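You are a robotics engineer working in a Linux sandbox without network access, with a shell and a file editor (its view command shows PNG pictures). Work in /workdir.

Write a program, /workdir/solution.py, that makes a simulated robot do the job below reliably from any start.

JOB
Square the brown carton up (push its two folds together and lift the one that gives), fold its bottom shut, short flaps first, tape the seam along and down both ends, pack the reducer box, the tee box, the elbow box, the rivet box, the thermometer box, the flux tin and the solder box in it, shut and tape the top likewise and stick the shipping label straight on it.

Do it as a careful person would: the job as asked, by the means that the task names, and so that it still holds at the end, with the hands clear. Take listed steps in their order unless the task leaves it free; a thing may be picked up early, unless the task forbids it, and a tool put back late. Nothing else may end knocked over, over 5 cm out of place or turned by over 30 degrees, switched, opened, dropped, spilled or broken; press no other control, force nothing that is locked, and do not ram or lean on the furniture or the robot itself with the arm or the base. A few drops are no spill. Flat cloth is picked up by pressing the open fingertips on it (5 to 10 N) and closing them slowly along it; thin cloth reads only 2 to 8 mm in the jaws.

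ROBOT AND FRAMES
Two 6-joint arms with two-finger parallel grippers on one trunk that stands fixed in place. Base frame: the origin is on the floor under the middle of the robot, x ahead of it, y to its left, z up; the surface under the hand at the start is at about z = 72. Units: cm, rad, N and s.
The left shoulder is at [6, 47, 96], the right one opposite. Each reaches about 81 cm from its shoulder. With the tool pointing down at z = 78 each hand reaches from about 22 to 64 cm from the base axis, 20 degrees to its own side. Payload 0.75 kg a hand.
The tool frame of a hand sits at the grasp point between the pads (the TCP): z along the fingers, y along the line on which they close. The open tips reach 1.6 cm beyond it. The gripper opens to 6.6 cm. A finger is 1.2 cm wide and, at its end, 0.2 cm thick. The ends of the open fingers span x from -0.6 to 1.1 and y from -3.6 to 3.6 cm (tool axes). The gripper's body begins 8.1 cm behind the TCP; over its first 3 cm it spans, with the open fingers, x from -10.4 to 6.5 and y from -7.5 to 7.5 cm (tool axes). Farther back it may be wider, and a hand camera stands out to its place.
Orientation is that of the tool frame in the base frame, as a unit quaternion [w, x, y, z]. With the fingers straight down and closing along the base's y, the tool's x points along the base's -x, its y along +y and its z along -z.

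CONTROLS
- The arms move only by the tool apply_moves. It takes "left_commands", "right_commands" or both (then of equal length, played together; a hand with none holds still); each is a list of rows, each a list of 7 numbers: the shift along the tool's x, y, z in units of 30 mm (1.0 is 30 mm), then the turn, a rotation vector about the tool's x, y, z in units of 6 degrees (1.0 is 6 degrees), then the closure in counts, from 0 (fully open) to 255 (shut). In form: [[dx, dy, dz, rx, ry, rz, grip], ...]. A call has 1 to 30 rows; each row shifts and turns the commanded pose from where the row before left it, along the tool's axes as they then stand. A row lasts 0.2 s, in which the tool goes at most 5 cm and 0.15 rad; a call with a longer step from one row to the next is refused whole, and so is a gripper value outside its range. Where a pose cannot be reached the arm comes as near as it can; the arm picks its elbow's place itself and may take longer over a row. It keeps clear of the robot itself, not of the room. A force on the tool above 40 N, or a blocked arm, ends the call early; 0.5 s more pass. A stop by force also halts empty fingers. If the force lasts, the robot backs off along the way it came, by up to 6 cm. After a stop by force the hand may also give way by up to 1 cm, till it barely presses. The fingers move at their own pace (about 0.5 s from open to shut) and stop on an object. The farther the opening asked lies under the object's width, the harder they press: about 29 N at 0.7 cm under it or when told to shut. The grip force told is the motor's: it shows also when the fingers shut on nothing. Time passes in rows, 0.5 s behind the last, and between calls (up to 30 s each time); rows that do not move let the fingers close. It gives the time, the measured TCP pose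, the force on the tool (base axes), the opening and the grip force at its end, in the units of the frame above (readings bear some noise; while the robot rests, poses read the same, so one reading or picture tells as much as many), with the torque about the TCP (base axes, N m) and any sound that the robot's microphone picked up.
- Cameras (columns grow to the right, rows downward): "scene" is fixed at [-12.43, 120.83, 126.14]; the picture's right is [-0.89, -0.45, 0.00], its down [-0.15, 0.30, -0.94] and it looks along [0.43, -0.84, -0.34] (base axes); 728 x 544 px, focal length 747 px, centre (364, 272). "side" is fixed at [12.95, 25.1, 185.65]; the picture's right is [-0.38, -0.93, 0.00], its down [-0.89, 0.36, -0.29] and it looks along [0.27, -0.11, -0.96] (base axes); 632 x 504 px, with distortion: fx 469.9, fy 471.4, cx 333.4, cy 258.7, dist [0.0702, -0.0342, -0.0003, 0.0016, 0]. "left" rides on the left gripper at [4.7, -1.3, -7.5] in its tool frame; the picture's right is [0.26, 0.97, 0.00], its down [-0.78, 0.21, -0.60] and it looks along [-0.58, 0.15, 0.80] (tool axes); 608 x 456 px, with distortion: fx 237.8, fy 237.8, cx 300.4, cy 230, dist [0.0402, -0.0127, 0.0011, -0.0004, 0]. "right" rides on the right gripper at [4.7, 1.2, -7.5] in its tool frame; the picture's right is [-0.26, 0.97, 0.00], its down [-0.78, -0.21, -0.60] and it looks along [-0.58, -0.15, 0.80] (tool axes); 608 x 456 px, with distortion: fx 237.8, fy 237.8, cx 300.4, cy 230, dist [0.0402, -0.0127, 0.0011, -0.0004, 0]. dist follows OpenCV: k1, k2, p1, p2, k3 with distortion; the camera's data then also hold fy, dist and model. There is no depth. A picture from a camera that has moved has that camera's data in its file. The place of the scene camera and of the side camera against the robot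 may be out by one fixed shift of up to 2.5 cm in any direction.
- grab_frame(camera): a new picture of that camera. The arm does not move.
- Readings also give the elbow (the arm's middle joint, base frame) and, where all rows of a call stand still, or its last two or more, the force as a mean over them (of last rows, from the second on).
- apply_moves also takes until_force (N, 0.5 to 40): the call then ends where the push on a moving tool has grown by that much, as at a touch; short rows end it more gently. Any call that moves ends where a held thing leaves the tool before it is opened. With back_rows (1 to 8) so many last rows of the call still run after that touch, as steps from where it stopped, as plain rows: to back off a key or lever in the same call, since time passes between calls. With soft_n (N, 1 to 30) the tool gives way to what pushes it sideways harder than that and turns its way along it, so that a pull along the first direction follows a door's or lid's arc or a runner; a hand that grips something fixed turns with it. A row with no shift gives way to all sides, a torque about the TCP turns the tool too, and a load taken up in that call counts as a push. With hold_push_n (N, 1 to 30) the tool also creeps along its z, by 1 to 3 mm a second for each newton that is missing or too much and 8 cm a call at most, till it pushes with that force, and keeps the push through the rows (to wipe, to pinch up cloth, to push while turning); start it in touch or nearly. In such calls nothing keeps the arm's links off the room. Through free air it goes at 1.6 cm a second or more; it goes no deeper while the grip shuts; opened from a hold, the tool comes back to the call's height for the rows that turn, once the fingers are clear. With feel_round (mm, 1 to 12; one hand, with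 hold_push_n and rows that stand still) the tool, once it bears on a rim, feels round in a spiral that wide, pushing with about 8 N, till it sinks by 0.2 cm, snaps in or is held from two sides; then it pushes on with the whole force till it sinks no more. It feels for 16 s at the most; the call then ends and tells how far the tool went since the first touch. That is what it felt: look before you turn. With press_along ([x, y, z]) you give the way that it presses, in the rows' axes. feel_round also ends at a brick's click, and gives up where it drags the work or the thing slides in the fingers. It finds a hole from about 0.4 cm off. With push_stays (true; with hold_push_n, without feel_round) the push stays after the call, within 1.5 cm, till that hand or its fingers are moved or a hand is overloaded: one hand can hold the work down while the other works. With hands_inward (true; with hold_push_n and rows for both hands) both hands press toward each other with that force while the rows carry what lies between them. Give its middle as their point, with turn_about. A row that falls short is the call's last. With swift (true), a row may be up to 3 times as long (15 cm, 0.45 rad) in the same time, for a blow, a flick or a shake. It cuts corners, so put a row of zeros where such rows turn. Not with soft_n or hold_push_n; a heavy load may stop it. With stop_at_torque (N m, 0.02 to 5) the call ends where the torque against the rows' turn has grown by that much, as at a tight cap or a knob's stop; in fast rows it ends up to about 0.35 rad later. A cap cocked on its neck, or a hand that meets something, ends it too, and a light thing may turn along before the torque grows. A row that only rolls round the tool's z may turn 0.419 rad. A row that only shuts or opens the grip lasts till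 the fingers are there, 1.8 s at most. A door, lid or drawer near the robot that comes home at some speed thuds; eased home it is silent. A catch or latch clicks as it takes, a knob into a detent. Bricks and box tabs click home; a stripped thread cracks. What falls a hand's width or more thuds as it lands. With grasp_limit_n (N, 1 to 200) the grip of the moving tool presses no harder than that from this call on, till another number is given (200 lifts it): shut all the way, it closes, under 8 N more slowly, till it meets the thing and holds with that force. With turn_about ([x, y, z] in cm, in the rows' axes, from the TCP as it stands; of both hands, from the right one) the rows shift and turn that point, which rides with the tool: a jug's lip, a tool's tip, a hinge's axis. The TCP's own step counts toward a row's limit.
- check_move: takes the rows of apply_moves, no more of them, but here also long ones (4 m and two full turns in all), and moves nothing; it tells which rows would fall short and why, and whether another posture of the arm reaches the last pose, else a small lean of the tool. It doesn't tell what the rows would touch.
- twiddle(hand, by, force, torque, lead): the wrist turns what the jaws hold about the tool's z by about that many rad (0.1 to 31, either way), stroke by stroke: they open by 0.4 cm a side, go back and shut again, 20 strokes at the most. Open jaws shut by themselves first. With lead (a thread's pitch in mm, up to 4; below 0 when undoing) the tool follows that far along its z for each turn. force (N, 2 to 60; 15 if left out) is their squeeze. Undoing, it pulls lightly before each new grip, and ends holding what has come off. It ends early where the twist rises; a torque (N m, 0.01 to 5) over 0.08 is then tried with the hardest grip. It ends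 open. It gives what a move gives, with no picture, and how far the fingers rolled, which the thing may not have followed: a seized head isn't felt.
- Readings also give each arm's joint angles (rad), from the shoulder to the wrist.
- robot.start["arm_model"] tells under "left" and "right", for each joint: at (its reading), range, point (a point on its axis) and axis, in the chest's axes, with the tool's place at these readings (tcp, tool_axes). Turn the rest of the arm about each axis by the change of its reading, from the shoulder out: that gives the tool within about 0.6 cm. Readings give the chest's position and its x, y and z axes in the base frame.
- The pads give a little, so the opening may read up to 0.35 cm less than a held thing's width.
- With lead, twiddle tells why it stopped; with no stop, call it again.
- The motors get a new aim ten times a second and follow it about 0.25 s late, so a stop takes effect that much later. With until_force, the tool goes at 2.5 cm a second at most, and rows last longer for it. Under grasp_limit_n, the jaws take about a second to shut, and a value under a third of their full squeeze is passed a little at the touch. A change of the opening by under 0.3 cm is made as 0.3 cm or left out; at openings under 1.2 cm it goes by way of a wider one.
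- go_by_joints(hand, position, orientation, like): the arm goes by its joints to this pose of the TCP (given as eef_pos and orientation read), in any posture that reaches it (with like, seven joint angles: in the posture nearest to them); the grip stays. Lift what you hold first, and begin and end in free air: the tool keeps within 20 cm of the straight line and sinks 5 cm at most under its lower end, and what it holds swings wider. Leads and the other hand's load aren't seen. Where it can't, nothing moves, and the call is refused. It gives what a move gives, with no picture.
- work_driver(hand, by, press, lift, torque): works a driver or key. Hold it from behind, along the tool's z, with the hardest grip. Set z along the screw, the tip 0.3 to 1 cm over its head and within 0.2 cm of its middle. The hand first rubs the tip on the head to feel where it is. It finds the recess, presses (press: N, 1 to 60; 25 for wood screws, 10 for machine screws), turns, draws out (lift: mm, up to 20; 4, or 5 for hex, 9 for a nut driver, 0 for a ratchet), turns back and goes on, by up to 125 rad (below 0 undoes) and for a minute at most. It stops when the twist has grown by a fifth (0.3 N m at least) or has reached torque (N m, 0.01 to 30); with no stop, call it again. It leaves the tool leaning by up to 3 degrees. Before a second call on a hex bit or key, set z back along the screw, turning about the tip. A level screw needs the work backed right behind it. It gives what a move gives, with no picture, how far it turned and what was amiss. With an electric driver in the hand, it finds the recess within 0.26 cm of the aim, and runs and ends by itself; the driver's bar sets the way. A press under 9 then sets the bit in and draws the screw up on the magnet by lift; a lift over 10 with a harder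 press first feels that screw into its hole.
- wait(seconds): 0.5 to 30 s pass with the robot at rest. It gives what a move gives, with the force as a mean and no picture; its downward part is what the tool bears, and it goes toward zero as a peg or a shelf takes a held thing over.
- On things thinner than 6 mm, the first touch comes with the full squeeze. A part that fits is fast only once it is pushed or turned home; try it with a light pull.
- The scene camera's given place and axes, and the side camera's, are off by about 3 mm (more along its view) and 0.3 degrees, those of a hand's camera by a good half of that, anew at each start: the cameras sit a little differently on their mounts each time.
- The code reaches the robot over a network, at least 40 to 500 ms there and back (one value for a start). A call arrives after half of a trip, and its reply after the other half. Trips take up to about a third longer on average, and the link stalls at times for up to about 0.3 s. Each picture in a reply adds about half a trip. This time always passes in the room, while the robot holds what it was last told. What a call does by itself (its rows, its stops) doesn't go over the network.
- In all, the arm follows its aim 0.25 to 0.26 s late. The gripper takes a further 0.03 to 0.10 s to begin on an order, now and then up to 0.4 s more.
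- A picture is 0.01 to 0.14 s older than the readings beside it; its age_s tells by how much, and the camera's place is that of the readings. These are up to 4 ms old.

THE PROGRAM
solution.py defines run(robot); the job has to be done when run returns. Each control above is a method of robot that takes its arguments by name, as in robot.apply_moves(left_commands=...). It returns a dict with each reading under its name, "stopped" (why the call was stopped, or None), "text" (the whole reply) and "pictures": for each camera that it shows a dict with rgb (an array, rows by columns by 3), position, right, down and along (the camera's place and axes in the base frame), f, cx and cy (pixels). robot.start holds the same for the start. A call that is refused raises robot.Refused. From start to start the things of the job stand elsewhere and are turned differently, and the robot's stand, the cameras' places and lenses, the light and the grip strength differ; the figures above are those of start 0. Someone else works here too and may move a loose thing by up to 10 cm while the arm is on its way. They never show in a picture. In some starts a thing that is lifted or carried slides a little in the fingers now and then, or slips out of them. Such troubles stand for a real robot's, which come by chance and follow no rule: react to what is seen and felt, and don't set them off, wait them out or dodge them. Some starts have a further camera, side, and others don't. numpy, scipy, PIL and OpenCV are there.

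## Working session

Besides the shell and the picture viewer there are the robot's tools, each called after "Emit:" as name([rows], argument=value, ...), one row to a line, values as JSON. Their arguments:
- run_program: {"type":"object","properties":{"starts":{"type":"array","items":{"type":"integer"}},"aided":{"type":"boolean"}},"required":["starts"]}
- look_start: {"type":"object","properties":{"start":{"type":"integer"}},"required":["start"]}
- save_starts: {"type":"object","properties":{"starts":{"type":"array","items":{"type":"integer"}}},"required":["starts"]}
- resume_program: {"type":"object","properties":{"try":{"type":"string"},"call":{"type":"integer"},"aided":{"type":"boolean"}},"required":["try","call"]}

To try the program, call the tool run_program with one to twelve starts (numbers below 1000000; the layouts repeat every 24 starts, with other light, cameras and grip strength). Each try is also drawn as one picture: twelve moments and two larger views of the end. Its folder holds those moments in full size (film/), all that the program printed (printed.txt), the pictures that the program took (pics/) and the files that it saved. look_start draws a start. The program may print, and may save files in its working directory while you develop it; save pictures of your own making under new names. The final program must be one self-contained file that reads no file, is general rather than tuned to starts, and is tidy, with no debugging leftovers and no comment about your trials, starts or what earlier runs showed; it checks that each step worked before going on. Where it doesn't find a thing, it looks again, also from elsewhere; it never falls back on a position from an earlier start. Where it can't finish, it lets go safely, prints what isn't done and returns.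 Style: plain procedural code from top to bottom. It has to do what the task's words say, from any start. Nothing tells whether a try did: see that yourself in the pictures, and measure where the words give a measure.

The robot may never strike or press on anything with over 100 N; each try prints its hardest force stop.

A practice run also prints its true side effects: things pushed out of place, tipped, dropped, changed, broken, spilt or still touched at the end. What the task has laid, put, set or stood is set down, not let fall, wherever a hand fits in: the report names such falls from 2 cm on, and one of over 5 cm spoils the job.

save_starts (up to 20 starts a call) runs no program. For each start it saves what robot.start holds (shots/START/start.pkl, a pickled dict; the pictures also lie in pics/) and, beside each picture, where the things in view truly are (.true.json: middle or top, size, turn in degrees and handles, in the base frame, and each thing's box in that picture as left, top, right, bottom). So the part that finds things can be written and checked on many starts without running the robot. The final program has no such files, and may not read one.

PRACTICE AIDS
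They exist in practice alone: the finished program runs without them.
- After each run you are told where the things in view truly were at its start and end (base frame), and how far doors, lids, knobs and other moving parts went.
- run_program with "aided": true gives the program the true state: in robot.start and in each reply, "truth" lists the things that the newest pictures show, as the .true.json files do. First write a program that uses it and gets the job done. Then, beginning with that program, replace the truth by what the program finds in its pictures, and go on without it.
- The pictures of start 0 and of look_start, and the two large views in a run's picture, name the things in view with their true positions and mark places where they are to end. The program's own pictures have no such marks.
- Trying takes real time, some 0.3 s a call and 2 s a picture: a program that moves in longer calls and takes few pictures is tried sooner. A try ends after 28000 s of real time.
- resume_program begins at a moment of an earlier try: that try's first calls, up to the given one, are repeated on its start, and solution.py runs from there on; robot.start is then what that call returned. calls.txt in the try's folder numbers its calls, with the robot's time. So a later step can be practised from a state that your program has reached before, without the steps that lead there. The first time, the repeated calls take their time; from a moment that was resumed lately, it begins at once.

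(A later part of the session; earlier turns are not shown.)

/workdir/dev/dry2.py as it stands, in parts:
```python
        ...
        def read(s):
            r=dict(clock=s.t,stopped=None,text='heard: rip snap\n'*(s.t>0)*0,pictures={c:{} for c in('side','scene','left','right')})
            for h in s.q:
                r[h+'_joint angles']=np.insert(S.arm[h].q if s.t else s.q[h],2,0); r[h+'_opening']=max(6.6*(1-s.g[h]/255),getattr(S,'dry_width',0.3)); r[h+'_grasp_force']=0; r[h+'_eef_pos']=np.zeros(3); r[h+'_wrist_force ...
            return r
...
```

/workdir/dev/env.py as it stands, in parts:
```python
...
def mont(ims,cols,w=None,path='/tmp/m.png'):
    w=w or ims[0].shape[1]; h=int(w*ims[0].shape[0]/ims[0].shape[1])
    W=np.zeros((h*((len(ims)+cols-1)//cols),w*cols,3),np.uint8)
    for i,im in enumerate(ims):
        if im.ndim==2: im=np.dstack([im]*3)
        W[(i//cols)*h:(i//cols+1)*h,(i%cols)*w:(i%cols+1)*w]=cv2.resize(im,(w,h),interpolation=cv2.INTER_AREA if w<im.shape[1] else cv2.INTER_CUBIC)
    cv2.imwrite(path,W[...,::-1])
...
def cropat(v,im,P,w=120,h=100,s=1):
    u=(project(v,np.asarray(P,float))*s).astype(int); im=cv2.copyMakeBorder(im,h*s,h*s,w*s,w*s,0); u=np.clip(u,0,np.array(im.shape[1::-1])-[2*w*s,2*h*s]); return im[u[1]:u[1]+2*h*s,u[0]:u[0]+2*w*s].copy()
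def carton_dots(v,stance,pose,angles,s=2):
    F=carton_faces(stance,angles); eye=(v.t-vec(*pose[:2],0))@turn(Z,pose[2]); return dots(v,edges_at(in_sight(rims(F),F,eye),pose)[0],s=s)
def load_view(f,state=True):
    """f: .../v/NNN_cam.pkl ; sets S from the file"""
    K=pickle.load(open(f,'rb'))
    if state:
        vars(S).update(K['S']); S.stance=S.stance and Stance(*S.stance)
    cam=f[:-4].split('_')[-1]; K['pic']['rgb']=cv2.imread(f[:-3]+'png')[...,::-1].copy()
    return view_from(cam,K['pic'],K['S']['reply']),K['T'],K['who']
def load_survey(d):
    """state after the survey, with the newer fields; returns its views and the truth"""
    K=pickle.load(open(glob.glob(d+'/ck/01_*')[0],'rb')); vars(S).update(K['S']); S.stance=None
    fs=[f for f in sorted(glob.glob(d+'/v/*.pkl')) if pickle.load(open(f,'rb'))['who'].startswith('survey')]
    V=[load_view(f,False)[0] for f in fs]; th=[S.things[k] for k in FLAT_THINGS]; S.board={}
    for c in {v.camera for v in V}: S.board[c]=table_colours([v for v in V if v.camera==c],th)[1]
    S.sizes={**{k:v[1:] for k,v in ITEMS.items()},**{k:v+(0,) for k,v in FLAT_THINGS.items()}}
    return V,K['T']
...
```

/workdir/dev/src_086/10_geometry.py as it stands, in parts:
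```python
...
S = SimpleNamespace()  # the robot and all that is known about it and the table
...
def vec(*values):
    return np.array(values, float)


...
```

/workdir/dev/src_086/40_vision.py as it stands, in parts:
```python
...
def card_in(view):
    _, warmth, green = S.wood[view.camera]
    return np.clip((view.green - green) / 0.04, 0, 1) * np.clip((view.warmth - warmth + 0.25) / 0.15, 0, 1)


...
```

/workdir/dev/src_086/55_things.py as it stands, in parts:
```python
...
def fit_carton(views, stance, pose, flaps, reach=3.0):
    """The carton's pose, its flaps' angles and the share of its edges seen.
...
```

```bash
cd /workdir; python3 - <<'E'
import glob,re,numpy as np,collections
G=collections.defaultdict(list)
for f in sorted(glob.glob('runs/07[89]*/log.txt')+glob.glob('runs/08[0-7]*/log.txt')):
    for l in open(f):
        m=re.match(r'\[(\d+)\] SEEN (\w+):\d+ \[.*?\] \[.*?\] (-?[\d.]+) moved \[(.*?)\] err \[(.*?)\]',l)
        if m:
            e=np.array(m[5].split(),float); bad=np.hypot(*e[:2])>1.8 or abs(e[2])>6
            if bad: print('BAD',f[5:16],l[:130].strip())
            else: G[m[2]].append((float(m[3]),np.hypot(*e[:2]),abs(e[2])))
for k,v in G.items():
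    v=np.array(v); print(k,len(v),'share',np.percentile(v[:,0],(0,5,50)).round(2),'err',np.percentile(v[:,1],(50,95,100)).round(1),np.percentile(v[:,2],(50,95,100)).round(1))
E
cat dev/src/40_vision.py | sed -n '/^def sided_edges/,$p'; cat dev/env.py | head -40
```

```text
BAD 078_start11 [208] SEEN has_tipped:1465 [40.5 3.7 180.1] [90 90 90 90] 0.32 moved [0 0 0] err [-2.1 3.8 78.1] z 85.6 left b=90 left wall=88
BAD 078_start11 [212] SEEN carry_round:1449 [38.6 3.4 191.9] [90 90 90 90] 0.51 moved [-2 -0.3 11.8] err [-3.6 2.9 89.9] z 85.6 back b=90 front b=
BAD 078_start11 [222] SEEN has_tipped:1465 [38.3 3.2 191.9] [90 90 90 90] 0.49 moved [0 0 0] err [-3.7 2.8 89.9] z 85.6 left b=90 left wall=88
BAD 078_start11 [226] SEEN carry_round:1449 [39.3 7 191.3] [90 90 90 90] 0.42 moved [1 3.8 -0.6] err [-3.6 2.8 89.3] z 85.6 back b=90 front b=90 r
BAD 078_start11 [236] SEEN has_tipped:1465 [39.2 7.3 190.3] [90 90 90 90] 0.43 moved [0 0 0] err [-3.7 3.1 88.3] z 85.6 left b=90 left wall=88
BAD 078_start11 [240] SEEN carry_round:1449 [39.2 7.8 190.7] [90 90 90 90] 0.41 moved [0 0.5 0.4] err [-3.6 3.1 89.7] z 85.6 back b=90 front b=90
BAD 078_start16 [283] SEEN pack:2050 [28.1 5.1 89.7] [0 0 -10 -10] 0.41 moved [-9.5 -0.5 3.5] err [-8.9 -0.6 3.7] z 77.2 back t=-8 front t=-9 left
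BAD 078_start16 [346] SEEN fold_short_flaps:1553 [27.4 6.4 89.9] [82 76 30 -10] 0.44 moved [-6.4 0.7 7.1] err [-6.5 0.3 6.9] z 77.2 back t=-8 fron
BAD 078_start16 [355] SEEN fold_first_flaps:1611 [27.4 6.2 89.9] [6 76 -6 -10] 0.43 moved [0 -0.2 0 ] err [-6.4 0.2 6.9] z 77.2 left t=88 left wal
BAD 078_start16 [358] SEEN fold_short_flaps:1553 [27.4 6.4 89.9] [6 76 -6 -10] 0.43 moved [0 0.2 0 ] err [-6.5 0.3 6.9] z 77.2 back t=-8 front t=2
BAD 078_start16 [365] SEEN fold_short_flaps:1567 [27.4 5.5 89.9] [90 68 -6 -10] 0.38 moved [0 -0.9 -0.1] err [-5.8 -0 1.9] z 77.2 back t=-12 front
BAD 078_start16 [379] SEEN fold_first_flaps:1611 [28.8 5.2 86.9] [76 12 14 -10] 0.49 moved [1.4 -0.2 -3 ] err [-3.6 -0.1 0.9] z 77.2 left t=89 lef
BAD 078_start16 [382] SEEN fold_short_flaps:1553 [28.7 5.2 87.3] [76 12 14 -10] 0.40 moved [-0.1 0 0.4] err [-3.7 -0.1 1.3] z 77.2 back t=-8 front
BAD 078_start16 [387] SEEN fold_short_flaps:1567 [29 4.2 84.7] [90 68 14 -10] 0.39 moved [0.2 -1 -2.6] err [-3.8 0.4 -3.3] z 77.2 back t=-5 front
BAD 079_start31 [261] SEEN has_tipped:1519 [38.5 2.8 89.6] [90 90 90 90] 0.65 moved [0 0 0] err [-4.1 0.5 -1.4] z 80.8 left b=90 left wall=88 righ
BAD 079_start31 [272] SEEN has_tipped:1519 [38.5 2.8 89.4] [90 90 90 90] 0.65 moved [0 0 0] err [-4.2 0.5 -1.6] z 80.8 left wall=88
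BAD 079_start31 [277] SEEN carry_round:1503 [38.5 2.8 89.4] [90 90 90 90] 0.65 moved [0 0 0] err [-4.1 0.5 -1.6] z 80.8 left wall=88 right b=90
BAD 079_start31 [305] SEEN has_tipped:1519 [39.5 2.5 90.6] [90 90 90 90] 0.56 moved [0 0 0] err [5.2 -0.1 0.6] z 80.85 left t=6 left wall=88 right
BAD 079_start31 [316] SEEN has_tipped:1519 [42.8 2.1 90.3] [0 0 0 0] 0.76 moved [0 0 0] err [8.5 -0.4 0.3] z 80.9 left t=6 left wall=88
BAD 079_start31 [321] SEEN carry_round:1503 [42.8 2.1 90.3] [0 0 0 0] 0.75 moved [0 0 0] err [8.5 -0.4 0.3] z 80.9 left b=90 left t=6 left wall=88
BAD 079_start31 [327] SEEN has_tipped:1519 [41.3 4.3 88.4] [0 0 0 0] 0.72 moved [0 0 0] err [8.5 -0.6 0.4] z 80.9 left b=90 left t=6 left wall=88
BAD 079_start31 [338] SEEN has_tipped:1519 [41.3 4.2 88.2] [0 0 0 0] 0.73 moved [0 0 0] err [8.5 -0.7 0.2] z 80.9 left b=90 left t=6 left wall=88
BAD 079_start31 [343] SEEN carry_round:1503 [41.3 4.3 88.6] [0 0 0 0] 0.70 moved [0 0.1 0.4] err [8.5 -0.6 0.6] z 80.9 left b=90 left t=6 left wal
BAD 079_start31 [349] SEEN has_tipped:1519 [39.6 4.3 85.1] [0 0 0 0] 0.69 moved [0 0 0] err [8.4 -1.1 0.1] z 80.9 left b=90 left t=6 left wall=88
BAD 079_start31 [360] SEEN has_tipped:1519 [39.6 4.3 85.5] [0 0 0 0] 0.70 moved [0 0 0] err [8.5 -1.1 0.5] z 80.9 left b=90 left t=6 left wall=88
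BAD 079_start31 [365] SEEN carry_round:1503 [39.7 4.4 85.9] [0 0 0 0] 0.67 moved [0.1 0.1 0.4] err [8.5 -1 0.9] z 80.9 left b=90 left t=6 left wal
BAD 079_start35 [231] SEEN has_tipped:1519 [38.7 2 89 ] [90 90 90 90] 0.64 moved [0 0 0] err [5.1 -0.4 0 ] z 80.85 left wall=88
BAD 079_start35 [242] SEEN has_tipped:1519 [42 2 89.1] [0 0 0 0] 0.89 moved [0 0 0] err [8.4 -0.4 0.1] z 80.9 left b=90 left wall=88
BAD 079_start35 [247] SEEN carry_round:1503 [42 2 89.1] [0 0 0 0] 0.85 moved [0 0 0] err [8.4 -0.4 0.1] z 80.9 left b=90 left wall=88 right b=90
BAD 079_start35 [284] SEEN pack:2110 [37.5 2.6 95.2] [0 0 -10 -10] 0.39 moved [-1.5 -2.4 4 ] err [-2.4 0.1 0.2] z 85.6 left b=90 left wall=88
BAD 079_start35 [289] SEEN pack:2116 [37.5 2.6 95.2] [0 0 -10 -10] 0.39 moved [0 0 0] err [-2.4 0.1 0.2] z 85.6 left wall=88
BAD 081_start25 [196] SEEN push_round:1491 [33.7 0 127.9] [90 90 90 90] 0.29 moved [-4 -0.8 37.9] err [-0.9 -0.9 -11.1] z 85.6 back b=90 front b=9
BAD 084_start34 [289] SEEN spread_long_flaps:2061 [37.6 2.2 89.2] [0 0 0 0] 0.37 moved [0.2 -2.8 -1.2] err [0.8 -2.8 0.2] z 77.2 left wall=88
BAD 087_start38 [346] SEEN hold_near_flap:1694 [35.8 2.8 97 ] [90 90 54 -10] 0.19 moved [-1.8 -0.5 8.4] err [-4.5 -13.3 -35 ] z 77.7 back t=-7 lef
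BAD 087_start38 [355] SEEN fold_first_flaps:1737 [44.5 15.3 50.7] [92 84 10 -10] 0.25 moved [7 12 -37.9] err [4.2 -0.9 -81.3] z 77.7 back t=-7 fro
BAD 087_start38 [362] SEEN fold_first_flaps:1737 [44.7 15.3 50.7] [92 88 6 -10] 0.25 moved [7.2 12 -37.9] err [4.4 -0.9 -81.3] z 77.7 back t=-7 fr
BAD 087_start38 [366] SEEN fold_short_flaps:1674 [44.3 14 41.9] [92 88 6 -10] 0.26 moved [-0.4 -1.2 -8.8] err [4.1 -2.1 89.9] z 77.7 back t=-7 fro
BAD 087_start38 [371] SEEN fold_short_flaps:1686 [43.4 15.3 41.3] [86 90 6 -10] 0.31 moved [-0.9 1.2 -0.6] err [2.8 -1.8 89.3] z 77.7 back b=90 ba
BAD 087_start38 [386] SEEN fold_first_flaps:1737 [46.7 16.8 51.5] [88 88 54 -10] 0.34 moved [3.2 1.5 10.2] err [4.2 -1.1 89.5] z 77.7 back t=-2 fr
BAD 087_start38 [388] SEEN hold_near_flap:1694 [46.7 16.9 51.5] [88 88 54 -10] 0.39 moved [0 0.1 0 ] err [4.2 -0.9 89.5] z 77.7 back b=90 back t=-
BAD 087_start38 [398] SEEN fold_near_flap:1756 [47.5 18.6 51.1] [85 85 54 -2] 0.33 moved [0.8 1.6 -0.4] err [4 -1.3 -89.9] z 77.7 back t=-4 front
BAD 087_start38 [400] SEEN hold_near_flap:1694 [47.8 19.1 51.1] [85 85 54 -2] 0.37 moved [0.4 0.5 0 ] err [4.3 -0.8 -89.9] z 77.7 back b=90 back t
BAD 087_start38 [410] SEEN fold_near_flap:1756 [47.5 18.6 51.5] [85 85 54 -2] 0.34 moved [-0.4 -0.5 0.4] err [4 -1.3 -89.5] z 77.7 back t=-4 front
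BAD 087_start38 [412] SEEN hold_near_flap:1694 [47.8 19 50.7] [85 85 54 -2] 0.37 moved [0.4 0.4 -0.8] err [4.3 -0.9 89.7] z 77.7 back b=90 back t=
BAD 087_start38 [422] SEEN fold_near_flap:1756 [47.5 18.6 51.1] [85 85 54 -2] 0.34 moved [-0.4 -0.4 0.4] err [4 -1.3 -89.9] z 77.7 back t=-4 front
BAD 087_start38 [424] SEEN hold_near_flap:1694 [47.8 19 50.9] [85 85 54 -2] 0.33 moved [0.4 0.4 -0.2] err [4.3 -0.9 89.9] z 77.7 back b=90 back t=
square_up 31 share [0.63 0.68 0.83] err [0.6 1.4 1.5] [0.3 0.9 1.1]
lock_square 59 share [0.58 0.69 0.82] err [0.5 1.  1.2] [0.3 1.1 1.4]
carry_round 55 share [0.4  0.47 0.75] err [0.4 0.8 0.9] [0.4 0.8 1.2]
has_tipped 23 share [0.41 0.43 0.58] err [0.4 0.6 0.9] [0.8 2.7 3.2]
fold_short_flaps 70 share [0.42 0.43 0.56] err [0.4 0.9 1.2] [1.  2.4 3.4]
hold_near_flap 53 share [0.37 0.44 0.55] err [0.4 0.7 0.9] [0.6 1.6 2.2]
fold_first_flaps 34 share [0.45 0.47 0.56] err [0.3 0.6 0.7] [0.4 1.6 2. ]
fold_near_flap 62 share [0.43 0.46 0.6 ] err [0.3 0.7 0.9] [0.6 2.  3.2]
run_tape 68 share [0.38 0.44 0.66] err [0.3 0.7 0.9] [0.5 2.  2.6]
seam_is_taped 36 share [0.4  0.44 0.6 ] err [0.3 0.8 1.1] [0.3 0.8 1. ]
spread_long_flaps 16 share [0.28 0.36 0.5 ] err [0.5 1.  1.3] [0.9 2.  2.2]
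pack 122 share [0.37 0.4  0.54] err [0.4 1.3 1.7] [1.  2.2 3.2]
take_label 12 share [0.48 0.48 0.55] err [0.4 0.7 0.9] [0.4 0.9 1. ]
label_on_carton 12 share [0.55 0.56 0.64] err [0.4 0.8 0.9] [0.4 1.  1. ]
push_round 29 share [0.39 0.45 0.58] err [0.3 0.5 0.6] [0.2 1.2 2. ]
see_stance 30 share [0.38 0.42 0.54] err [0.4 0.8 0.8] [1.  3.3 5.2]
def sided_edges(edges, faces, eye):
    """The edges in sight of a thing, with the side on which it lies for those that outline it."""
    edges = in_sight(edges, faces, eye)
    side = np.cross(edges[:, :3] - eye, edges[:, 3:6])
    side *= 0.6 / (np.linalg.norm(side, axis=1, keepdims=True) + 1e-9)
    edges[:, 6] = np.subtract(*[1.0 * hidden(edges[:, :3] + way * side, faces, eye, -99) for way in (1, -1)])
    return edges


def search(views, parts_for, pose, reach, swing, step, body_in=card_in):
    """Tries poses round the given one for the best fit of a thing's edges to the pictures.

    parts_for(eye) lists the thing's parts as seen from there, each as a list of the shapes it may take;
    body_in(view) is 1 where the picture has the thing's colour.
    Returns the pose, the number of each part's shape, and the share of the edges that was seen.
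    """
    shifts = grid(span(reach, step), span(reach, step), [0])
    sights = []
    for view in views:
        parts = parts_for((view.t - vec(pose[0], pose[1], 0)) @ turn(Z, pose[2]))
        shapes = [shape for part in parts for shape in part]
        edges = np.vstack(shapes)
        points, tangents = edges_at(edges, pose)
        rays = (points - view.t) / np.linalg.norm(points - view.t, axis=1, keepdims=True)
        broadside = np.linalg.norm(np.cross(rays, tangents), axis=1, keepdims=True)
        owner = broadside * np.repeat(np.eye(len(shapes)), [len(shape) for shape in shapes], 0)
        blur = 0.5 + 0.4 * step * view.picture["f"] / norm(view.t - vec(pose[0], pose[1], TABLE))
        sights.append((view, edges, owner, edge_image(view, blur, body_in(view))))
    cuts = np.cumsum([len(part) for part in parts])[:-1]
    best = (-np.inf,)
    for yaw in pose[2] + span(swing, 4 * step):
        score, count = 0, 0
        for view, edges, owner, image in sights:
            points, tangents = edges_at(edges, (pose[0], pose[1], yaw))
            nx, ny = across(view, points, tangents)[1].T
            seen = sample(image, project(view, points + shifts[:, None]))
            edge = np.maximum(seen[..., 0] * (nx * nx - ny * ny) + seen[..., 1] * 2 * nx * ny, 0)
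            outline = np.clip((seen[..., 2] * nx + seen[..., 3] * ny) * edges[:, 6], -0.2, 1)
            score = score + np.nan_to_num(edge + outline - 0.15) @ owner
            count = count + np.isfinite(edge[len(edge) // 2]) @ owner
        scores = np.split(score, cuts, 1)
        total = sum(part.max(1) for part in scores)
        i = total.argmax()
        if total[i] > best[0]:
            chosen = [int(part[i].argmax()) for part in scores]
            share = 0.15 + total[i] / max(1, sum(part[k] for part, k in zip(np.split(count, cuts), chosen)))
            best = (total[i], vec(pose[0] + shifts[i, 0], pose[1] + shifts[i, 1], yaw), chosen, float(share))
    return best[1:]


def locate(views, edges_for, pose, reach=1.5, swing=6, body_in=card_in):
    """The pose of a rigid thing near the given one, and the share of its edges that was seen."""
    pose = search(views, lambda eye: [[edges_for(eye)]], pose, reach, swing, 0.3, body_in)[0]
    pose, _, share = search(views, lambda eye: [[edges_for(eye)]], pose, 0.4, min(swing, 2), 0.1, body_in)
    return pose, share


def silhouette(view, points):
    """1 where the picture shows the convex body with these corners."""
    mask = np.zeros(view.light.shape, np.uint8)
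    cv2.fillConvexPoly(mask, cv2.convexHull(np.int32(16 * project(view, points))), 255, cv2.LINE_AA, 4)
    return mask / np.float32(255)


def robot_in(view):
    """Where a fixed camera's picture shows the robot's own arms, or a hand camera's its fingers."""
    bodies = []
    for hand in [view.camera] if view.camera in HANDS else HANDS:
        q = joints_in(view.reply, hand) + joint_offsets(hand, S.errors[hand])
        p, R = tool_pose(hand, q)
        fingers = finger_points(view.reply[hand + "_opening"] + 0.01)
        parts = [fingers[side * fingers[:, 1] > 0] for side in (1, -1)]
        if hand != view.camera:
            parts += [block_points(low - vec(1, 1, 1), high + vec(1, 1, 1)) for low, high in HAND_PARTS[hand]]
            joints = SHOULDER[hand], elbow_of(hand, q), p - HAND_LENGTH * R[:, 2]
            bodies += [np.vstack([a + 3.5 * CORNERS, b + 3.5 * CORNERS]) for a, b in zip(joints, joints[1:])]
        bodies += [p + part @ R.T for part in parts]
    return cv2.dilate(sum(silhouette(view, body) for body in bodies), np.ones((7, 7))) > 0
# offline environment: all source parts + helpers
import glob,pickle,time,sys
for _f in sorted(glob.glob('/workdir/dev/src/*.py')): exec(compile(open(_f).read(),_f,'exec'))
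np.set_printoptions(precision=2,suppress=True,linewidth=170)
def note(*a): print(*a)
def noerr(): S.errors={c:np.zeros(12 if c in HANDS else 6) for c in('left','right','side','scene')}
def mont(ims,cols,w=None,path='/tmp/m.png'):
    w=w or ims[0].shape[1]; h=int(w*ims[0].shape[0]/ims[0].shape[1])
    W=np.zeros((h*((len(ims)+cols-1)//cols),w*cols,3),np.uint8)
    for i,im in enumerate(ims):
        if im.ndim==2: im=np.dstack([im]*3)
        W[(i//cols)*h:(i//cols+1)*h,(i%cols)*w:(i%cols+1)*w]=cv2.resize(im,(w,h),interpolation=cv2.INTER_AREA if w<im.shape[1] else cv2.INTER_CUBIC)
    cv2.imwrite(path,W[...,::-1])
def dots(view,P,col=(255,0,255),im=None,s=1):
    if im is None: im=cv2.resize(view.picture['rgb'],None,fx=s,fy=s,interpolation=cv2.INTER_CUBIC)
    for u in (project(view,np.asarray(P))+0.5)*s-0.5: cv2.circle(im,tuple(np.int32(u*16)),14,col,-1,cv2.LINE_AA,4)
    return im
def survey_views(s):
    L=pickle.load(open(f'/workdir/runs/064_start{s}/survey.pkl','rb')); T={}; V=[]
    r0=pickle.load(open(f'/workdir/shots/{s}/start.pkl','rb'))
    for c,p,r in L:
        T.update({t['name']:t for t in r['truth']}); rep={}
        if c in HANDS:
            Rc,tc=view_from(c,r0['pictures'][c],r0).told; R=np.column_stack([p['right'],p['down'],p['along']])@Rc.T
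            rep={c+'_joint angles':np.insert(postures(c,p['position']-R@tc,R)[0],2,0)}
        V.append(view_from(c,p,rep))
    return V,T
import json
def loadpic(f):
    c=json.load(open(f[:-3]+'json')); c['rgb']=cv2.imread(f)[...,::-1].copy(); return c
def cropat(v,im,P,w=120,h=100,s=1):
    u=(project(v,np.asarray(P,float))*s).astype(int); im=cv2.copyMakeBorder(im,h*s,h*s,w*s,w*s,0); u=np.clip(u,0,np.array(im.shape[1::-1])-[2*w*s,2*h*s]); return im[u[1]:u[1]+2*h*s,u[0]:u[0]+2*w*s].copy()
def carton_dots(v,stance,pose,angles,s=2):
    F=carton_faces(stance,angles); eye=(v.t-vec(*pose[:2],0))@turn(Z,pose[2]); return dots(v,edges_at(in_sight(rims(F),F,eye),pose)[0],s=s)
def load_view(f,state=True):
    """f: .../v/NNN_cam.pkl ; sets S from the file"""
    K=pickle.load(open(f,'rb'))
    if state:
        vars(S).update(K['S']); S.stance=S.stance and Stance(*S.stance)
    cam=f[:-4].split('_')[-1]; K['pic']['rgb']=cv2.imread(f[:-3]+'png')[...,::-1].copy()
```

```bash
cd /workdir/dev; sed -n 40,60p env.py; sed -n '1,/^def sided_edges/p' src/40_vision.py | sed -n '/^def card_in/,/^def line/p'; cat > /tmp/t.py <<'E'
exec(open('/workdir/dev/env.py').read())
v0=load_survey('087_start38') if 0 else None
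import inspect; print(inspect.getsource(load_survey) if 0 else '')
E
cat src/85_pack.py
```

```text
    cam=f[:-4].split('_')[-1]; K['pic']['rgb']=cv2.imread(f[:-3]+'png')[...,::-1].copy()
    return view_from(cam,K['pic'],K['S']['reply']),K['T'],K['who']
def load_survey(d):
    """state after the survey, with the newer fields; returns its views and the truth"""
    K=pickle.load(open(glob.glob(d+'/ck/01_*')[0],'rb')); vars(S).update(K['S']); S.stance=None
    fs=[f for f in sorted(glob.glob(d+'/v/*.pkl')) if pickle.load(open(f,'rb'))['who'].startswith('survey')]
    V=[load_view(f,False)[0] for f in fs]; th=[S.things[k] for k in FLAT_THINGS]; S.board={}
    for c in {v.camera for v in V}: S.board[c]=table_colours([v for v in V if v.camera==c],th)[1]
    S.sizes={**{k:v[1:] for k,v in ITEMS.items()},**{k:v+(0,) for k,v in FLAT_THINGS.items()}}
    return V,K['T']
def background_of(B):
    v=B[-1]; return fine_slopes(v)*(1-silhouette(v,placed(CORNERS*vec(22,15,1)+(TABLE+1)*Z,S.things['carton'])))
S.background=0
def card_in(view):
    _, warmth, green = S.wood[view.camera]
    return np.clip((view.green - green) / 0.04, 0, 1) * np.clip((view.warmth - warmth + 0.25) / 0.15, 0, 1)


def edge_image(view, blur, body):
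    """Per pixel: the doubled direction across its edge, as long as that edge is clear, and the way into the body.

    Edges that the view shares with its background don't count, and the robot's arms give NaN.
    """
    slope = fine_slopes(view)
    dx, dy = slope[:, 0], slope[:, 1]
    strength, change = (cv2.dilate((part ** 2).sum((0, 1)), np.ones((5, 5), np.uint8))
                        for part in (slope, slope - view.background))
    edges = np.dstack([(dx * dx - dy * dy).sum(0), 2 * (dx * dy).sum(0)]) / (strength[..., None] + 0.02 ** 2)
    image = np.dstack([edges * np.hypot(1, 1.3 * blur), np.dstack(slopes(body)) * 2.5 * np.hypot(1.5, blur)])
    image = cv2.GaussianBlur(np.float32(image * np.minimum(1, change / (strength + 1e-9))[..., None]), (0, 0), blur)
    return np.where(robot_in(view)[..., None], np.float32("nan"), image)


def block_faces(low, high):
    """The top and the sides of a block, each as a corner and two sides."""
    low, high = vec(*low), vec(*high)
    dx, dy, dz = np.diag(high - low)
    return [(high, -dx, -dy), (high, -dx, -dz), (high, -dy, -dz), (low, dx, dz), (low, dy, dz)]


def rims(faces, spacing=1.0):
    sides = [(a, a + step) for o, u, v in faces for a, step in ((o, u), (o, v), (o + u, v), (o + v, u))]
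    return np.unique(np.vstack([line(a, b, spacing) for a, b in sides]).round(2), axis=0)


def ring(middle, radius, spacing=0.7):
    corners = [vec(*middle) + radius * heading(a) for a in np.linspace(0, 360, int(np.pi * radius / spacing) + 1)]
    return np.vstack([line(a, b, spacing) for a, b in zip(corners, corners[1:])])


def hidden(points, faces, eye, margin):
    """Whether the eye's ray to each point meets a face at least the margin before it."""
    rays = points - eye
    met = np.zeros(len(points), bool)
    for o, u, v in faces:
        to_face = np.linalg.inv(np.column_stack([u, v, unit(np.cross(u, v))]))
        start, step = to_face @ (eye - o), rays @ to_face.T
        share = -start[2] / (step[:, 2] + 1e-9)
        inside = (np.abs(start[:2] + share[:, None] * step[:, :2] - 0.5) < 0.51).all(1)
        met |= inside & (share > 0) & ((1 - share) * np.linalg.norm(rays, axis=1) > margin)
    return met


def in_sight(edges, faces, eye):
    return edges[~hidden(edges[:, :3], faces, eye, 0.7)]


def sided_edges(edges, faces, eye):

# ---------------------------------------------------------------- packing

# Each item's place along the carton, its row, and the side from which it is slid up to a wall or neighbour.
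SLOTS = {"reducer box": (-8.2, -1, 1), "tee box": (8.3, -1, -1), "elbow box": (0.1, -1, 0), "rivet box": (-9.0, 1, 1),
         "thermometer box": (8.1, 1, -1), "flux tin": (-4.2, 1, 1), "solder box": (1.2, 1, 0)}
FLOOR = 1.5 * CARD - 2 * HALF_HEIGHT


def spread_long_flaps():
    """Bends the long flaps outward to make room for the hand."""
    def push(hand, angle, away=0, up=0):
        out = MIRROR[hand] * Y
        normal = out * cos(angle) - Z * sin(angle)
        point = HALF_WIDTH * out + 6.5 * (Z * cos(angle) + out * sin(angle)) + up * Z
        point -= (away + 0.6 + 0.7 * max(0, 1 - angle / 20)) * normal
        R = turn(Y, -22 * MIRROR[hand]) @ leaning(90 * MIRROR[hand], 0)
        return on_carton(tips_at(point, R, 0, 5 * normal * min(1, angle / 8) * (away == 0)))

    spot = free_spot(*FOR_PACKING)
    if norm((S.carton - spot) * vec(1, 1, 0.3)) > 4:
        slide_carton(spot)
        let_go("right")
    for hand in HANDS[::-1]:
        travel(hand, push(hand, 0, 1.2, 5), push(hand, 0), push(hand, 32))
    confirm_carton()
    move(step=2, **{hand: push(hand, 0, 1.2) for hand in HANDS})
    move(step=1, **{hand: [push(hand, angle) for angle in (0, 8, 20, 32)] for hand in HANDS})
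    move(step=1.5, **{hand: [push(hand, 10, 1), push(hand, 10, 1, 7)] for hand in HANDS})
    S.flaps = [0, 0, -10, -10]
    park("right")


def packing_way(name, pose, facing, quarter, sideways):
    """Aims for grasping an item, lifting it, and lowering it into its slot with the hand leaning over the middle."""
    _, width, height = S.sizes[name]
    x, row, approach = SLOTS[name]
    pitch = np.interp(facing * x, (-8, -4, 0, 4, 8), (-24, -5, 12, 22, 32))
    azimuth = pose[2] + 90 * quarter
    R = leaning(azimuth, np.clip(pitch, -22, 27))
    middle = vec(pose[0], pose[1], level_at(pose) + height / 2)
    grasp = tips_at(middle + (height / 2 - 1.1) * Z + 0.9 * R[:, 2], R, min(OPEN, width + 2))
    held = (middle - grasp.p) @ R
    grasp = tips_at(backed(grasp, -1.6).p, turn(heading(azimuth), sideways) @ R, grasp.opening)
    lowering = []
    for up, share, short in ((21, 0.3, 3), (14, 0.6, 2.2), (9, 0.9, 1.6), (4, 1, 1.2), (1, 1, 1), (0.4, 1, 0), (0, 1, 0)):
        R = turn(X, 20 * row * share) @ leaning(90 - 90 * facing, pitch * (share if x > 0 else 1))
        place = vec(x + short * approach, 3.8 * row * share, FLOOR + up + height / 2 * cos(20) + width / 2 * sin(20))
        lowering.append(on_carton(Aim(place - R @ held, R)))
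    return grasp, lowering


def plan_packing(name, pose):
    """The way to take an item that suits the arm's joints and keeps the hand clear."""
    blocks = surroundings([name, "order board"])[1:] + carton_blocks(S.carton, S.flaps)

    def merit(choice):
        grasp, lowering = packing_way(name, pose, *choice)
        margin, path = max(joint_paths("left", [grasp, shifted(grasp, 21 * Z)] + lowering[:3:2] + lowering[-1:]), key=lambda way: way[0])
        free = room(hand_points("left", grasp.opening), [grasp, backed(grasp, 4), shifted(grasp, 12 * Z), lowering[-1]], blocks)
        return (2 * min(margin, 0.3) + 0.3 * min(path[:, 2].min(), 1.2) - 0.05 * effort("left", path[0])
                + 0.5 * min(free[:3].min(), 1.2) + 0.2 * min(free[3], 1) - 0.02 * abs(choice[2]))

    length, width, _ = S.sizes[name]
    quarters = (0, 2) if length - width > 1 else (0, 1, 2, 3)
    choice = max(itertools.product((1, -1), quarters, (0, 12, -12)), key=merit)
    note("   plan", name, choice, round(merit(choice), 2))  #D
    return choice


def look_for(name):
    """Searches the table and the carton for an item, on whichever side it may lie."""
    length, width, height = ITEMS[name][1:]
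    board = S.things["order board"]
    between = (board + S.carton) / 2
    for spot in (board - 9 * X, board + 5 * X, between - 11 * X, between + 7 * X, S.carton - 3 * X, board + 14 * Y):
        travel("left", Aim(vec(np.clip(spot[0], 26, 54), spot[1], 101), DOWNWARD, OPEN))
        views = [look("left")]
        fits = {size: find_item(name, size, views, spot, 24)
                for size in ((length, width, height), (length, height, width), (width, height, length))}
        size = max(fits, key=lambda size: fits[size][1])
        if fits[size][1] > 0.9:
            S.things[name], S.sizes[name] = fits[size][0], size
            compare_item(name, fits[size][0])  #D
            return
    raise Trouble(f"the {name} is not to be seen")


def hover_over(name):
    """Brings the left hand over an item and looks at it from there. Returns its pose and the way to take it."""
    for _ in range(3):
        pose = S.things[name]
        choice = plan_packing(name, pose)
        grasp, lowering = packing_way(name, pose, *choice)
        travel("left", shifted(grasp, 9 * Z), grasp, shifted(grasp, 21 * Z), *lowering)
        seen, certainty = find_item(name, S.sizes[name], [look("left")], pose, 12)
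        check(certainty > 0.85, f"the {name} is not where it was")
        compare_item(name, seen)  #D
        length, width, _ = S.sizes[name]
        seen[2] = pose[2] + (length > width) * wrap(seen[2] - pose[2], 180 if length - width > 1 else 90)
        S.things[name] = seen
        if norm((seen - pose) * vec(1, 1, 0.1)) < 2:
            break
    return seen, choice


def set_down(grasp):
    """Takes the item in the left hand back to where it stood."""
    high = shifted(grasp, 21 * Z)._replace(opening=0)
    move(step=2, left=shifted(aimed("left"), max(0, high.p[2] - aimed("left").p[2]) * Z))
    move(step=2.5, left=[high, grasp._replace(opening=0)])
    set_fingers("left", grasp.opening)
    S.arm["left"].put_back = None


def pack(name):
    if S.failures or name not in S.things:
        S.things.pop(name, None)
        see_carton()
        look_for(name)
    if (np.abs(in_carton(vec(*S.things[name][:2], 0))[:2]) < (HALF_LENGTH, HALF_WIDTH)).all():
        del S.things[name]
        return
    pose, choice = hover_over(name)
    see_carton()
    grasp, lowering = packing_way(name, pose, *choice)
    move(free=True, left=shifted(grasp, 3.5 * Z))
    move(step=1.5, left=grasp)
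    set_fingers("left", 0)
    check(abs(opening_of("left") - S.sizes[name][1]) < 1, f"the fingers have missed the {name}")
    del S.things[name]
    S.arm["left"].put_back = partial(set_down, grasp)
    move(free=True, left=[shifted(grasp, 21 * Z)._replace(opening=0), lowering[0]])
    move(step=1.8, left=lowering[1:-3])
    move(step=0.8, left=lowering[-3:])
    check(opening_of("left") > 1, f"the {name} has slipped from the fingers")
    set_fingers("left", opening_of("left") + 1.5)
    S.arm["left"].put_back = None
    move(step=2.5, left=lowering[-4::-1])
    compare_packed(name)  #D
```

```bash
cd /workdir/dev; cat fitbench.py | head -50; cat > /tmp/t.py <<'E'
exec(open('/workdir/dev/env.py').read())
d='/workdir/runs/087_start38'
K=pickle.load(open(glob.glob(d+'/ck/01_*')[0],'rb')); BG=K['S']['background']
ims=[]
for n in (346,355,386):
    v,T,who=load_view(f'{d}/v/{n}_side.pkl'); S.background=BG
    for turned in (0,-50,50):
        t0=time.time(); p,a,s=fit_carton([v],S.stance,vec(37.5,3.2,88.6+turned),((0,88),(0,88),(-12,60),-10),15); print(n,turned,p,a,round(s,2),round(time.time()-t0,1))
    ims+=[v.picture['rgb'],np.uint8(255*card_in(v))]
mont(ims,2,632)
E
OMP_NUM_THREADS=1 python3 /tmp/t.py
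```

```text
# fitbench.py mode : wide carton fits on saved pictures, from disturbed poses
import sys,os,re
os.environ['OMP_NUM_THREADS']='1'
exec(open('/workdir/dev/env.py').read())
cv2.setNumThreads(1)
def note(*a): pass
mode=sys.argv[1]; part=int(sys.argv[2]) if len(sys.argv)>2 else None
cases=[]
for d in sorted(glob.glob('/workdir/runs/07[0-9]_start*')+glob.glob('/workdir/runs/08*_start*')):
    if not glob.glob(d+'/ck/01_*') or not os.path.exists(d+'/log.txt'): continue
    for l in open(d+'/log.txt'):
        m=re.match(r'\[(\d+)\] SEEN (\S+) \[(.*?)\] \[(.*?)\] (\S+) moved \[.*?\] err \[(.*?)\]',l)
        if m and 'has_tipped' not in m[2] and os.path.exists(f'{d}/v/{int(m[1]):03d}_side.pkl'):
            p,a,e=[np.array(m[k].split(),float) for k in (3,4,6)]
            if norm(e[:2])>1.5 and not d.endswith('078_start16'): continue
            if norm(e[:2])>1.5 and int(m[1]) not in (346,): continue
            cases.append((d,int(m[1]),m[2],p-e,list(a)))
cases=[c for i,c in enumerate(cases) if i%3==0 or (c[0].endswith('078_start16') and c[1] in (343,346))]
if part is not None: cases=cases[part::2]
old_edge=edge_image; last=None
for i,(d,n,who,true,angles) in enumerate(cases):
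    rng=np.random.default_rng(n)
    if d!=last:
        V,_=load_survey(d); B=[v for v in V if v.camera=='side']; last=d
        flat=S.things['carton']
        for b in B: b.R,b.t=camera_pose(b,S.errors['side'])
        if mode!='old': bg=background_of(B) if 'background_of' in globals() else None
    v,T,_=load_view(f'{d}/v/{n:03d}_side.pkl')
    if mode!='old': S.background=bg
    start=true+np.r_[rng.uniform(-7,7,2),rng.uniform(-12,12)]
    t=time.time(); pose,ang,share=fit_carton([v],S.stance,start,angles,11); t=time.time()-t
    err=pose-true
    far=[fit_carton([v],S.stance,true+vec(dx,dy,0),angles,3)[2] for dx,dy in ((-7,0),(7,0),(0,7),(0,-7))]
    print(d[-11:],n,who.split(':')[0],'err',err,'share %.2f false %.2f t %.1f'%(share,max(far),t),'BAD'*(norm(err[:2])>1.5),flush=True)
346 0 [ 40.5  16.  131.8] [np.float64(-4.0), np.float64(52.0), np.float64(0.0), -10] 0.62 6.6
346 -50 [44.1 14.7 41.6] [np.float64(30.0), np.float64(62.0), np.float64(52.0), -10] 0.41 6.7
346 50 [ 40.5  16.  131.8] [np.float64(-4.0), np.float64(52.0), np.float64(0.0), -10] 0.62 6.6
355 0 [ 40.85  16.2  131.8 ] [np.float64(56.0), np.float64(52.0), np.float64(2.0), -10] 0.51 6.1
355 -50 [43.85 14.6  42.6 ] [np.float64(84.0), np.float64(72.0), np.float64(50.0), -10] 0.38 6.0
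355 50 [ 40.85  16.2  132.  ] [np.float64(56.0), np.float64(52.0), np.float64(2.0), -10] 0.51 6.5
386 0 [46.65 16.8  51.6 ] [np.float64(88.0), np.float64(88.0), np.float64(54.0), -10] 0.34 6.4
386 -50 [46.65 16.8  51.6 ] [np.float64(88.0), np.float64(88.0), np.float64(54.0), -10] 0.34 6.4
386 50 [ 43.4   17.75 141.8 ] [np.float64(50.0), np.float64(56.0), np.float64(2.0), -10] 0.52 7.0
```

View /tmp/m.png

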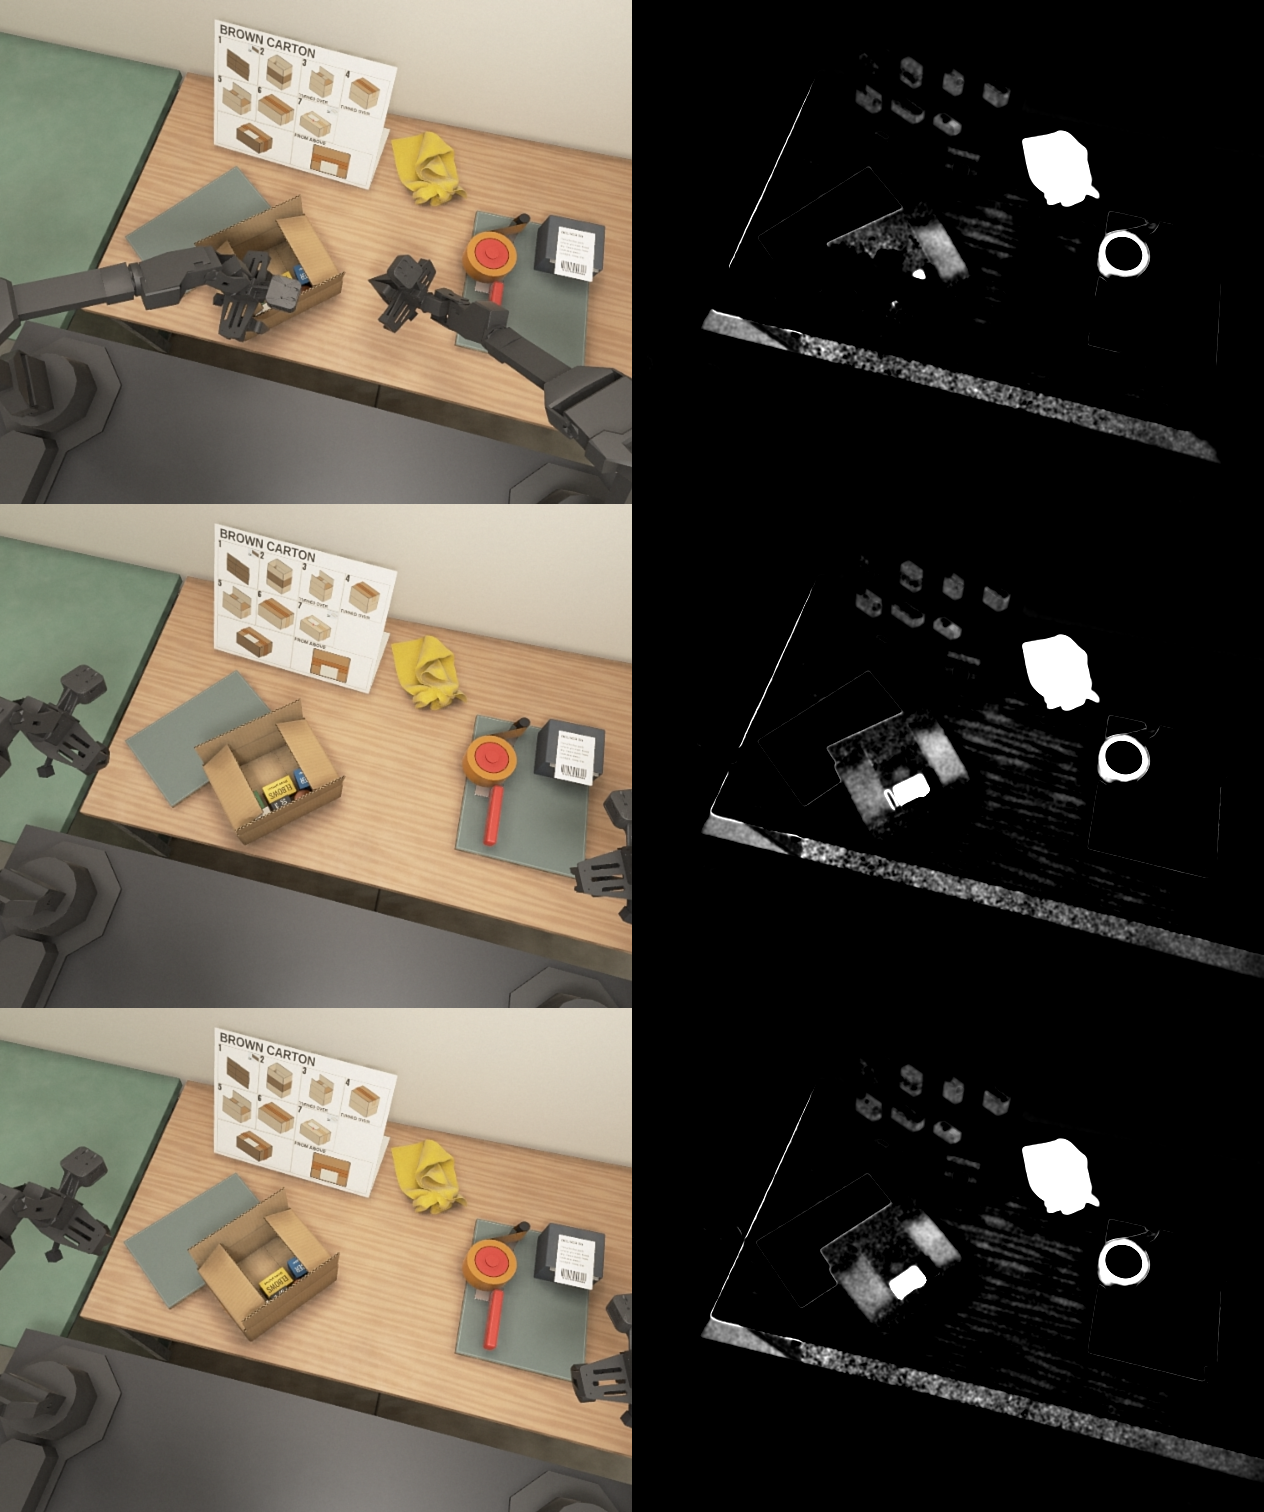

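```bash
cd /workdir; grep -H "SEEN spread" runs/07[89]*/log.txt runs/08[0-7]*/log.txt | cut -c6-150; cat > /tmp/t.py <<'E'
exec(open('/workdir/dev/env.py').read())
import re
ims=[]; L=[]
for f in sorted(glob.glob('/workdir/runs/08[1-7]*/log.txt')):
    for l in open(f):
        m=re.match(r'\[(\d+)\] SEEN (\w+):\d+ \[(.*?)\] \[(.*?)\] (-?[\d.]+) moved \[(.*?)\] err \[(.*?)\]',l)
        if m and '087_start38' not in f and '081_start25' not in f: L.append((float(m[5]),f[:-8],int(m[1]),m[2],np.array(m[3].split(),float),np.array(m[4].split(),float)))
L.sort(key=lambda r:r[0])
for s,d,n,who,p,a in L[:6]:
    v,T,_=load_view(f'{d}/v/{n:03d}_side.pkl'); print(s,d[-11:],n,who)
    ims.append(cropat(v,carton_dots(v,S.stance,p,a,3),vec(*p[:2],80),100,85,3))
mont(ims,3,600)
E
OMP_NUM_THREADS=1 python3 /tmp/t.py
```

```text
078_start16/log.txt:[215] SEEN spread_long_flaps:1957 [37 4.6 90 ] [0 0 0 0] 0.28 moved [0.2 -0.2 -1 ] err [0.2 -0.2 0 ] z 77.2 left wall=88
078_start20/log.txt:[211] SEEN spread_long_flaps:1957 [36.7 4.7 89.6] [0 0 0 0] 0.38 moved [0.4 -0.3 0 ] err [0.1 -0.5 0.6] z 77.2
078_start7/log.txt:[285] SEEN spread_long_flaps:1957 [37.3 5.4 89 ] [0 0 0 0] 0.38 moved [-0.1 0.1 -0.4] err [0.3 0.1 0 ] z 77.2 left wall=88
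079_start27/log.txt:[224] SEEN spread_long_flaps:2017 [36.8 4.7 88.1] [0 0 0 0] 0.63 moved [0 -0.3 -0.2] err [0.1 -0.1 0.1] z 77.2 left wall=88
079_start31/log.txt:[376] SEEN spread_long_flaps:2017 [37.4 4.6 88.7] [0 0 0 0] 0.49 moved [0 -0.1 0 ] err [0.2 -0.4 -0.3] z 85.6 back b=90 front
079_start35/log.txt:[260] SEEN spread_long_flaps:2017 [36.5 4.9 91.6] [0 0 0 0] 0.51 moved [0.1 0 1.4] err [0.1 0.2 0.6] z 85.6 back b=90 front b
079_start40/log.txt:[233] SEEN spread_long_flaps:2017 [37.1 4.7 90.4] [0 0 0 0] 0.59 moved [0.5 -0.2 0 ] err [0.3 -0.2 1.4] z 77.25
081_start24/log.txt:[222] SEEN spread_long_flaps:2056 [38 5.2 90.6] [0 0 0 0] 0.55 moved [0.9 0.1 1 ] err [1.3 0.3 1.6] z 77.2 left wall=88
081_start30/log.txt:[277] SEEN spread_long_flaps:2056 [38.1 4.8 89.4] [0 0 0 0] 0.60 moved [1.1 -0.2 -0.6] err [0.8 0 1.4] z 77.2 left wall=88
084_start25/log.txt:[228] SEEN spread_long_flaps:2061 [36.3 5.2 90 ] [0 0 0 0] 0.42 moved [0.4 0 -1.4] err [0.6 0.1 1 ] z 77.2 left wall=88
084_start28/log.txt:[247] SEEN spread_long_flaps:2061 [37.3 5.5 87.8] [0 0 0 0] 0.74 moved [0.3 0.6 -1.8] err [0.4 0.8 -2.2] z 77.2 left wall=88
084_start33/log.txt:[226] SEEN spread_long_flaps:2061 [37.1 4.6 87 ] [0 0 0 0] 0.63 moved [-0.1 -0.3 -2 ] err [0.3 -0.4 -1 ] z 77.2 left wall=88
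084_start34/log.txt:[289] SEEN spread_long_flaps:2061 [37.6 2.2 89.2] [0 0 0 0] 0.37 moved [0.2 -2.8 -1.2] err [0.8 -2.8 0.2] z 77.2 left wall=88
087_start36/log.txt:[226] SEEN spread_long_flaps:2078 [37.5 4.7 89.8] [0 0 0 0] 0.47 moved [0.5 -0.4 -0.6] err [0.9 -0.3 0.8] z 77.2 left wall=88
087_start37/log.txt:[225] SEEN spread_long_flaps:2078 [36.9 4.6 87 ] [0 0 0 0] 0.72 moved [0 -0.5 -2 ] err [0.1 -0.4 -2 ] z 77.2 left wall=88
087_start38/log.txt:[235] SEEN spread_long_flaps:2078 [37.5 4.8 88.8] [0 0 0 0] 0.43 moved [0 -0.2 -1.6] err [0.7 -0.5 -0.2] z 77.2
087_start41/log.txt:[321] SEEN spread_long_flaps:2078 [37 5.1 90.6] [0 0 0 0] 0.47 moved [0.5 0 1 ] err [0 0 1.6] z 77.2 left wall=88
0.37 084_start34 289 spread_long_flaps
0.42 084_start25 228 spread_long_flaps
0.42 084_start34 129 fold_short_flaps
0.42 084_start34 380 fold_short_flaps
0.42 084_start34 410 hold_near_flap
0.43 084_start25 67 fold_short_flaps
```

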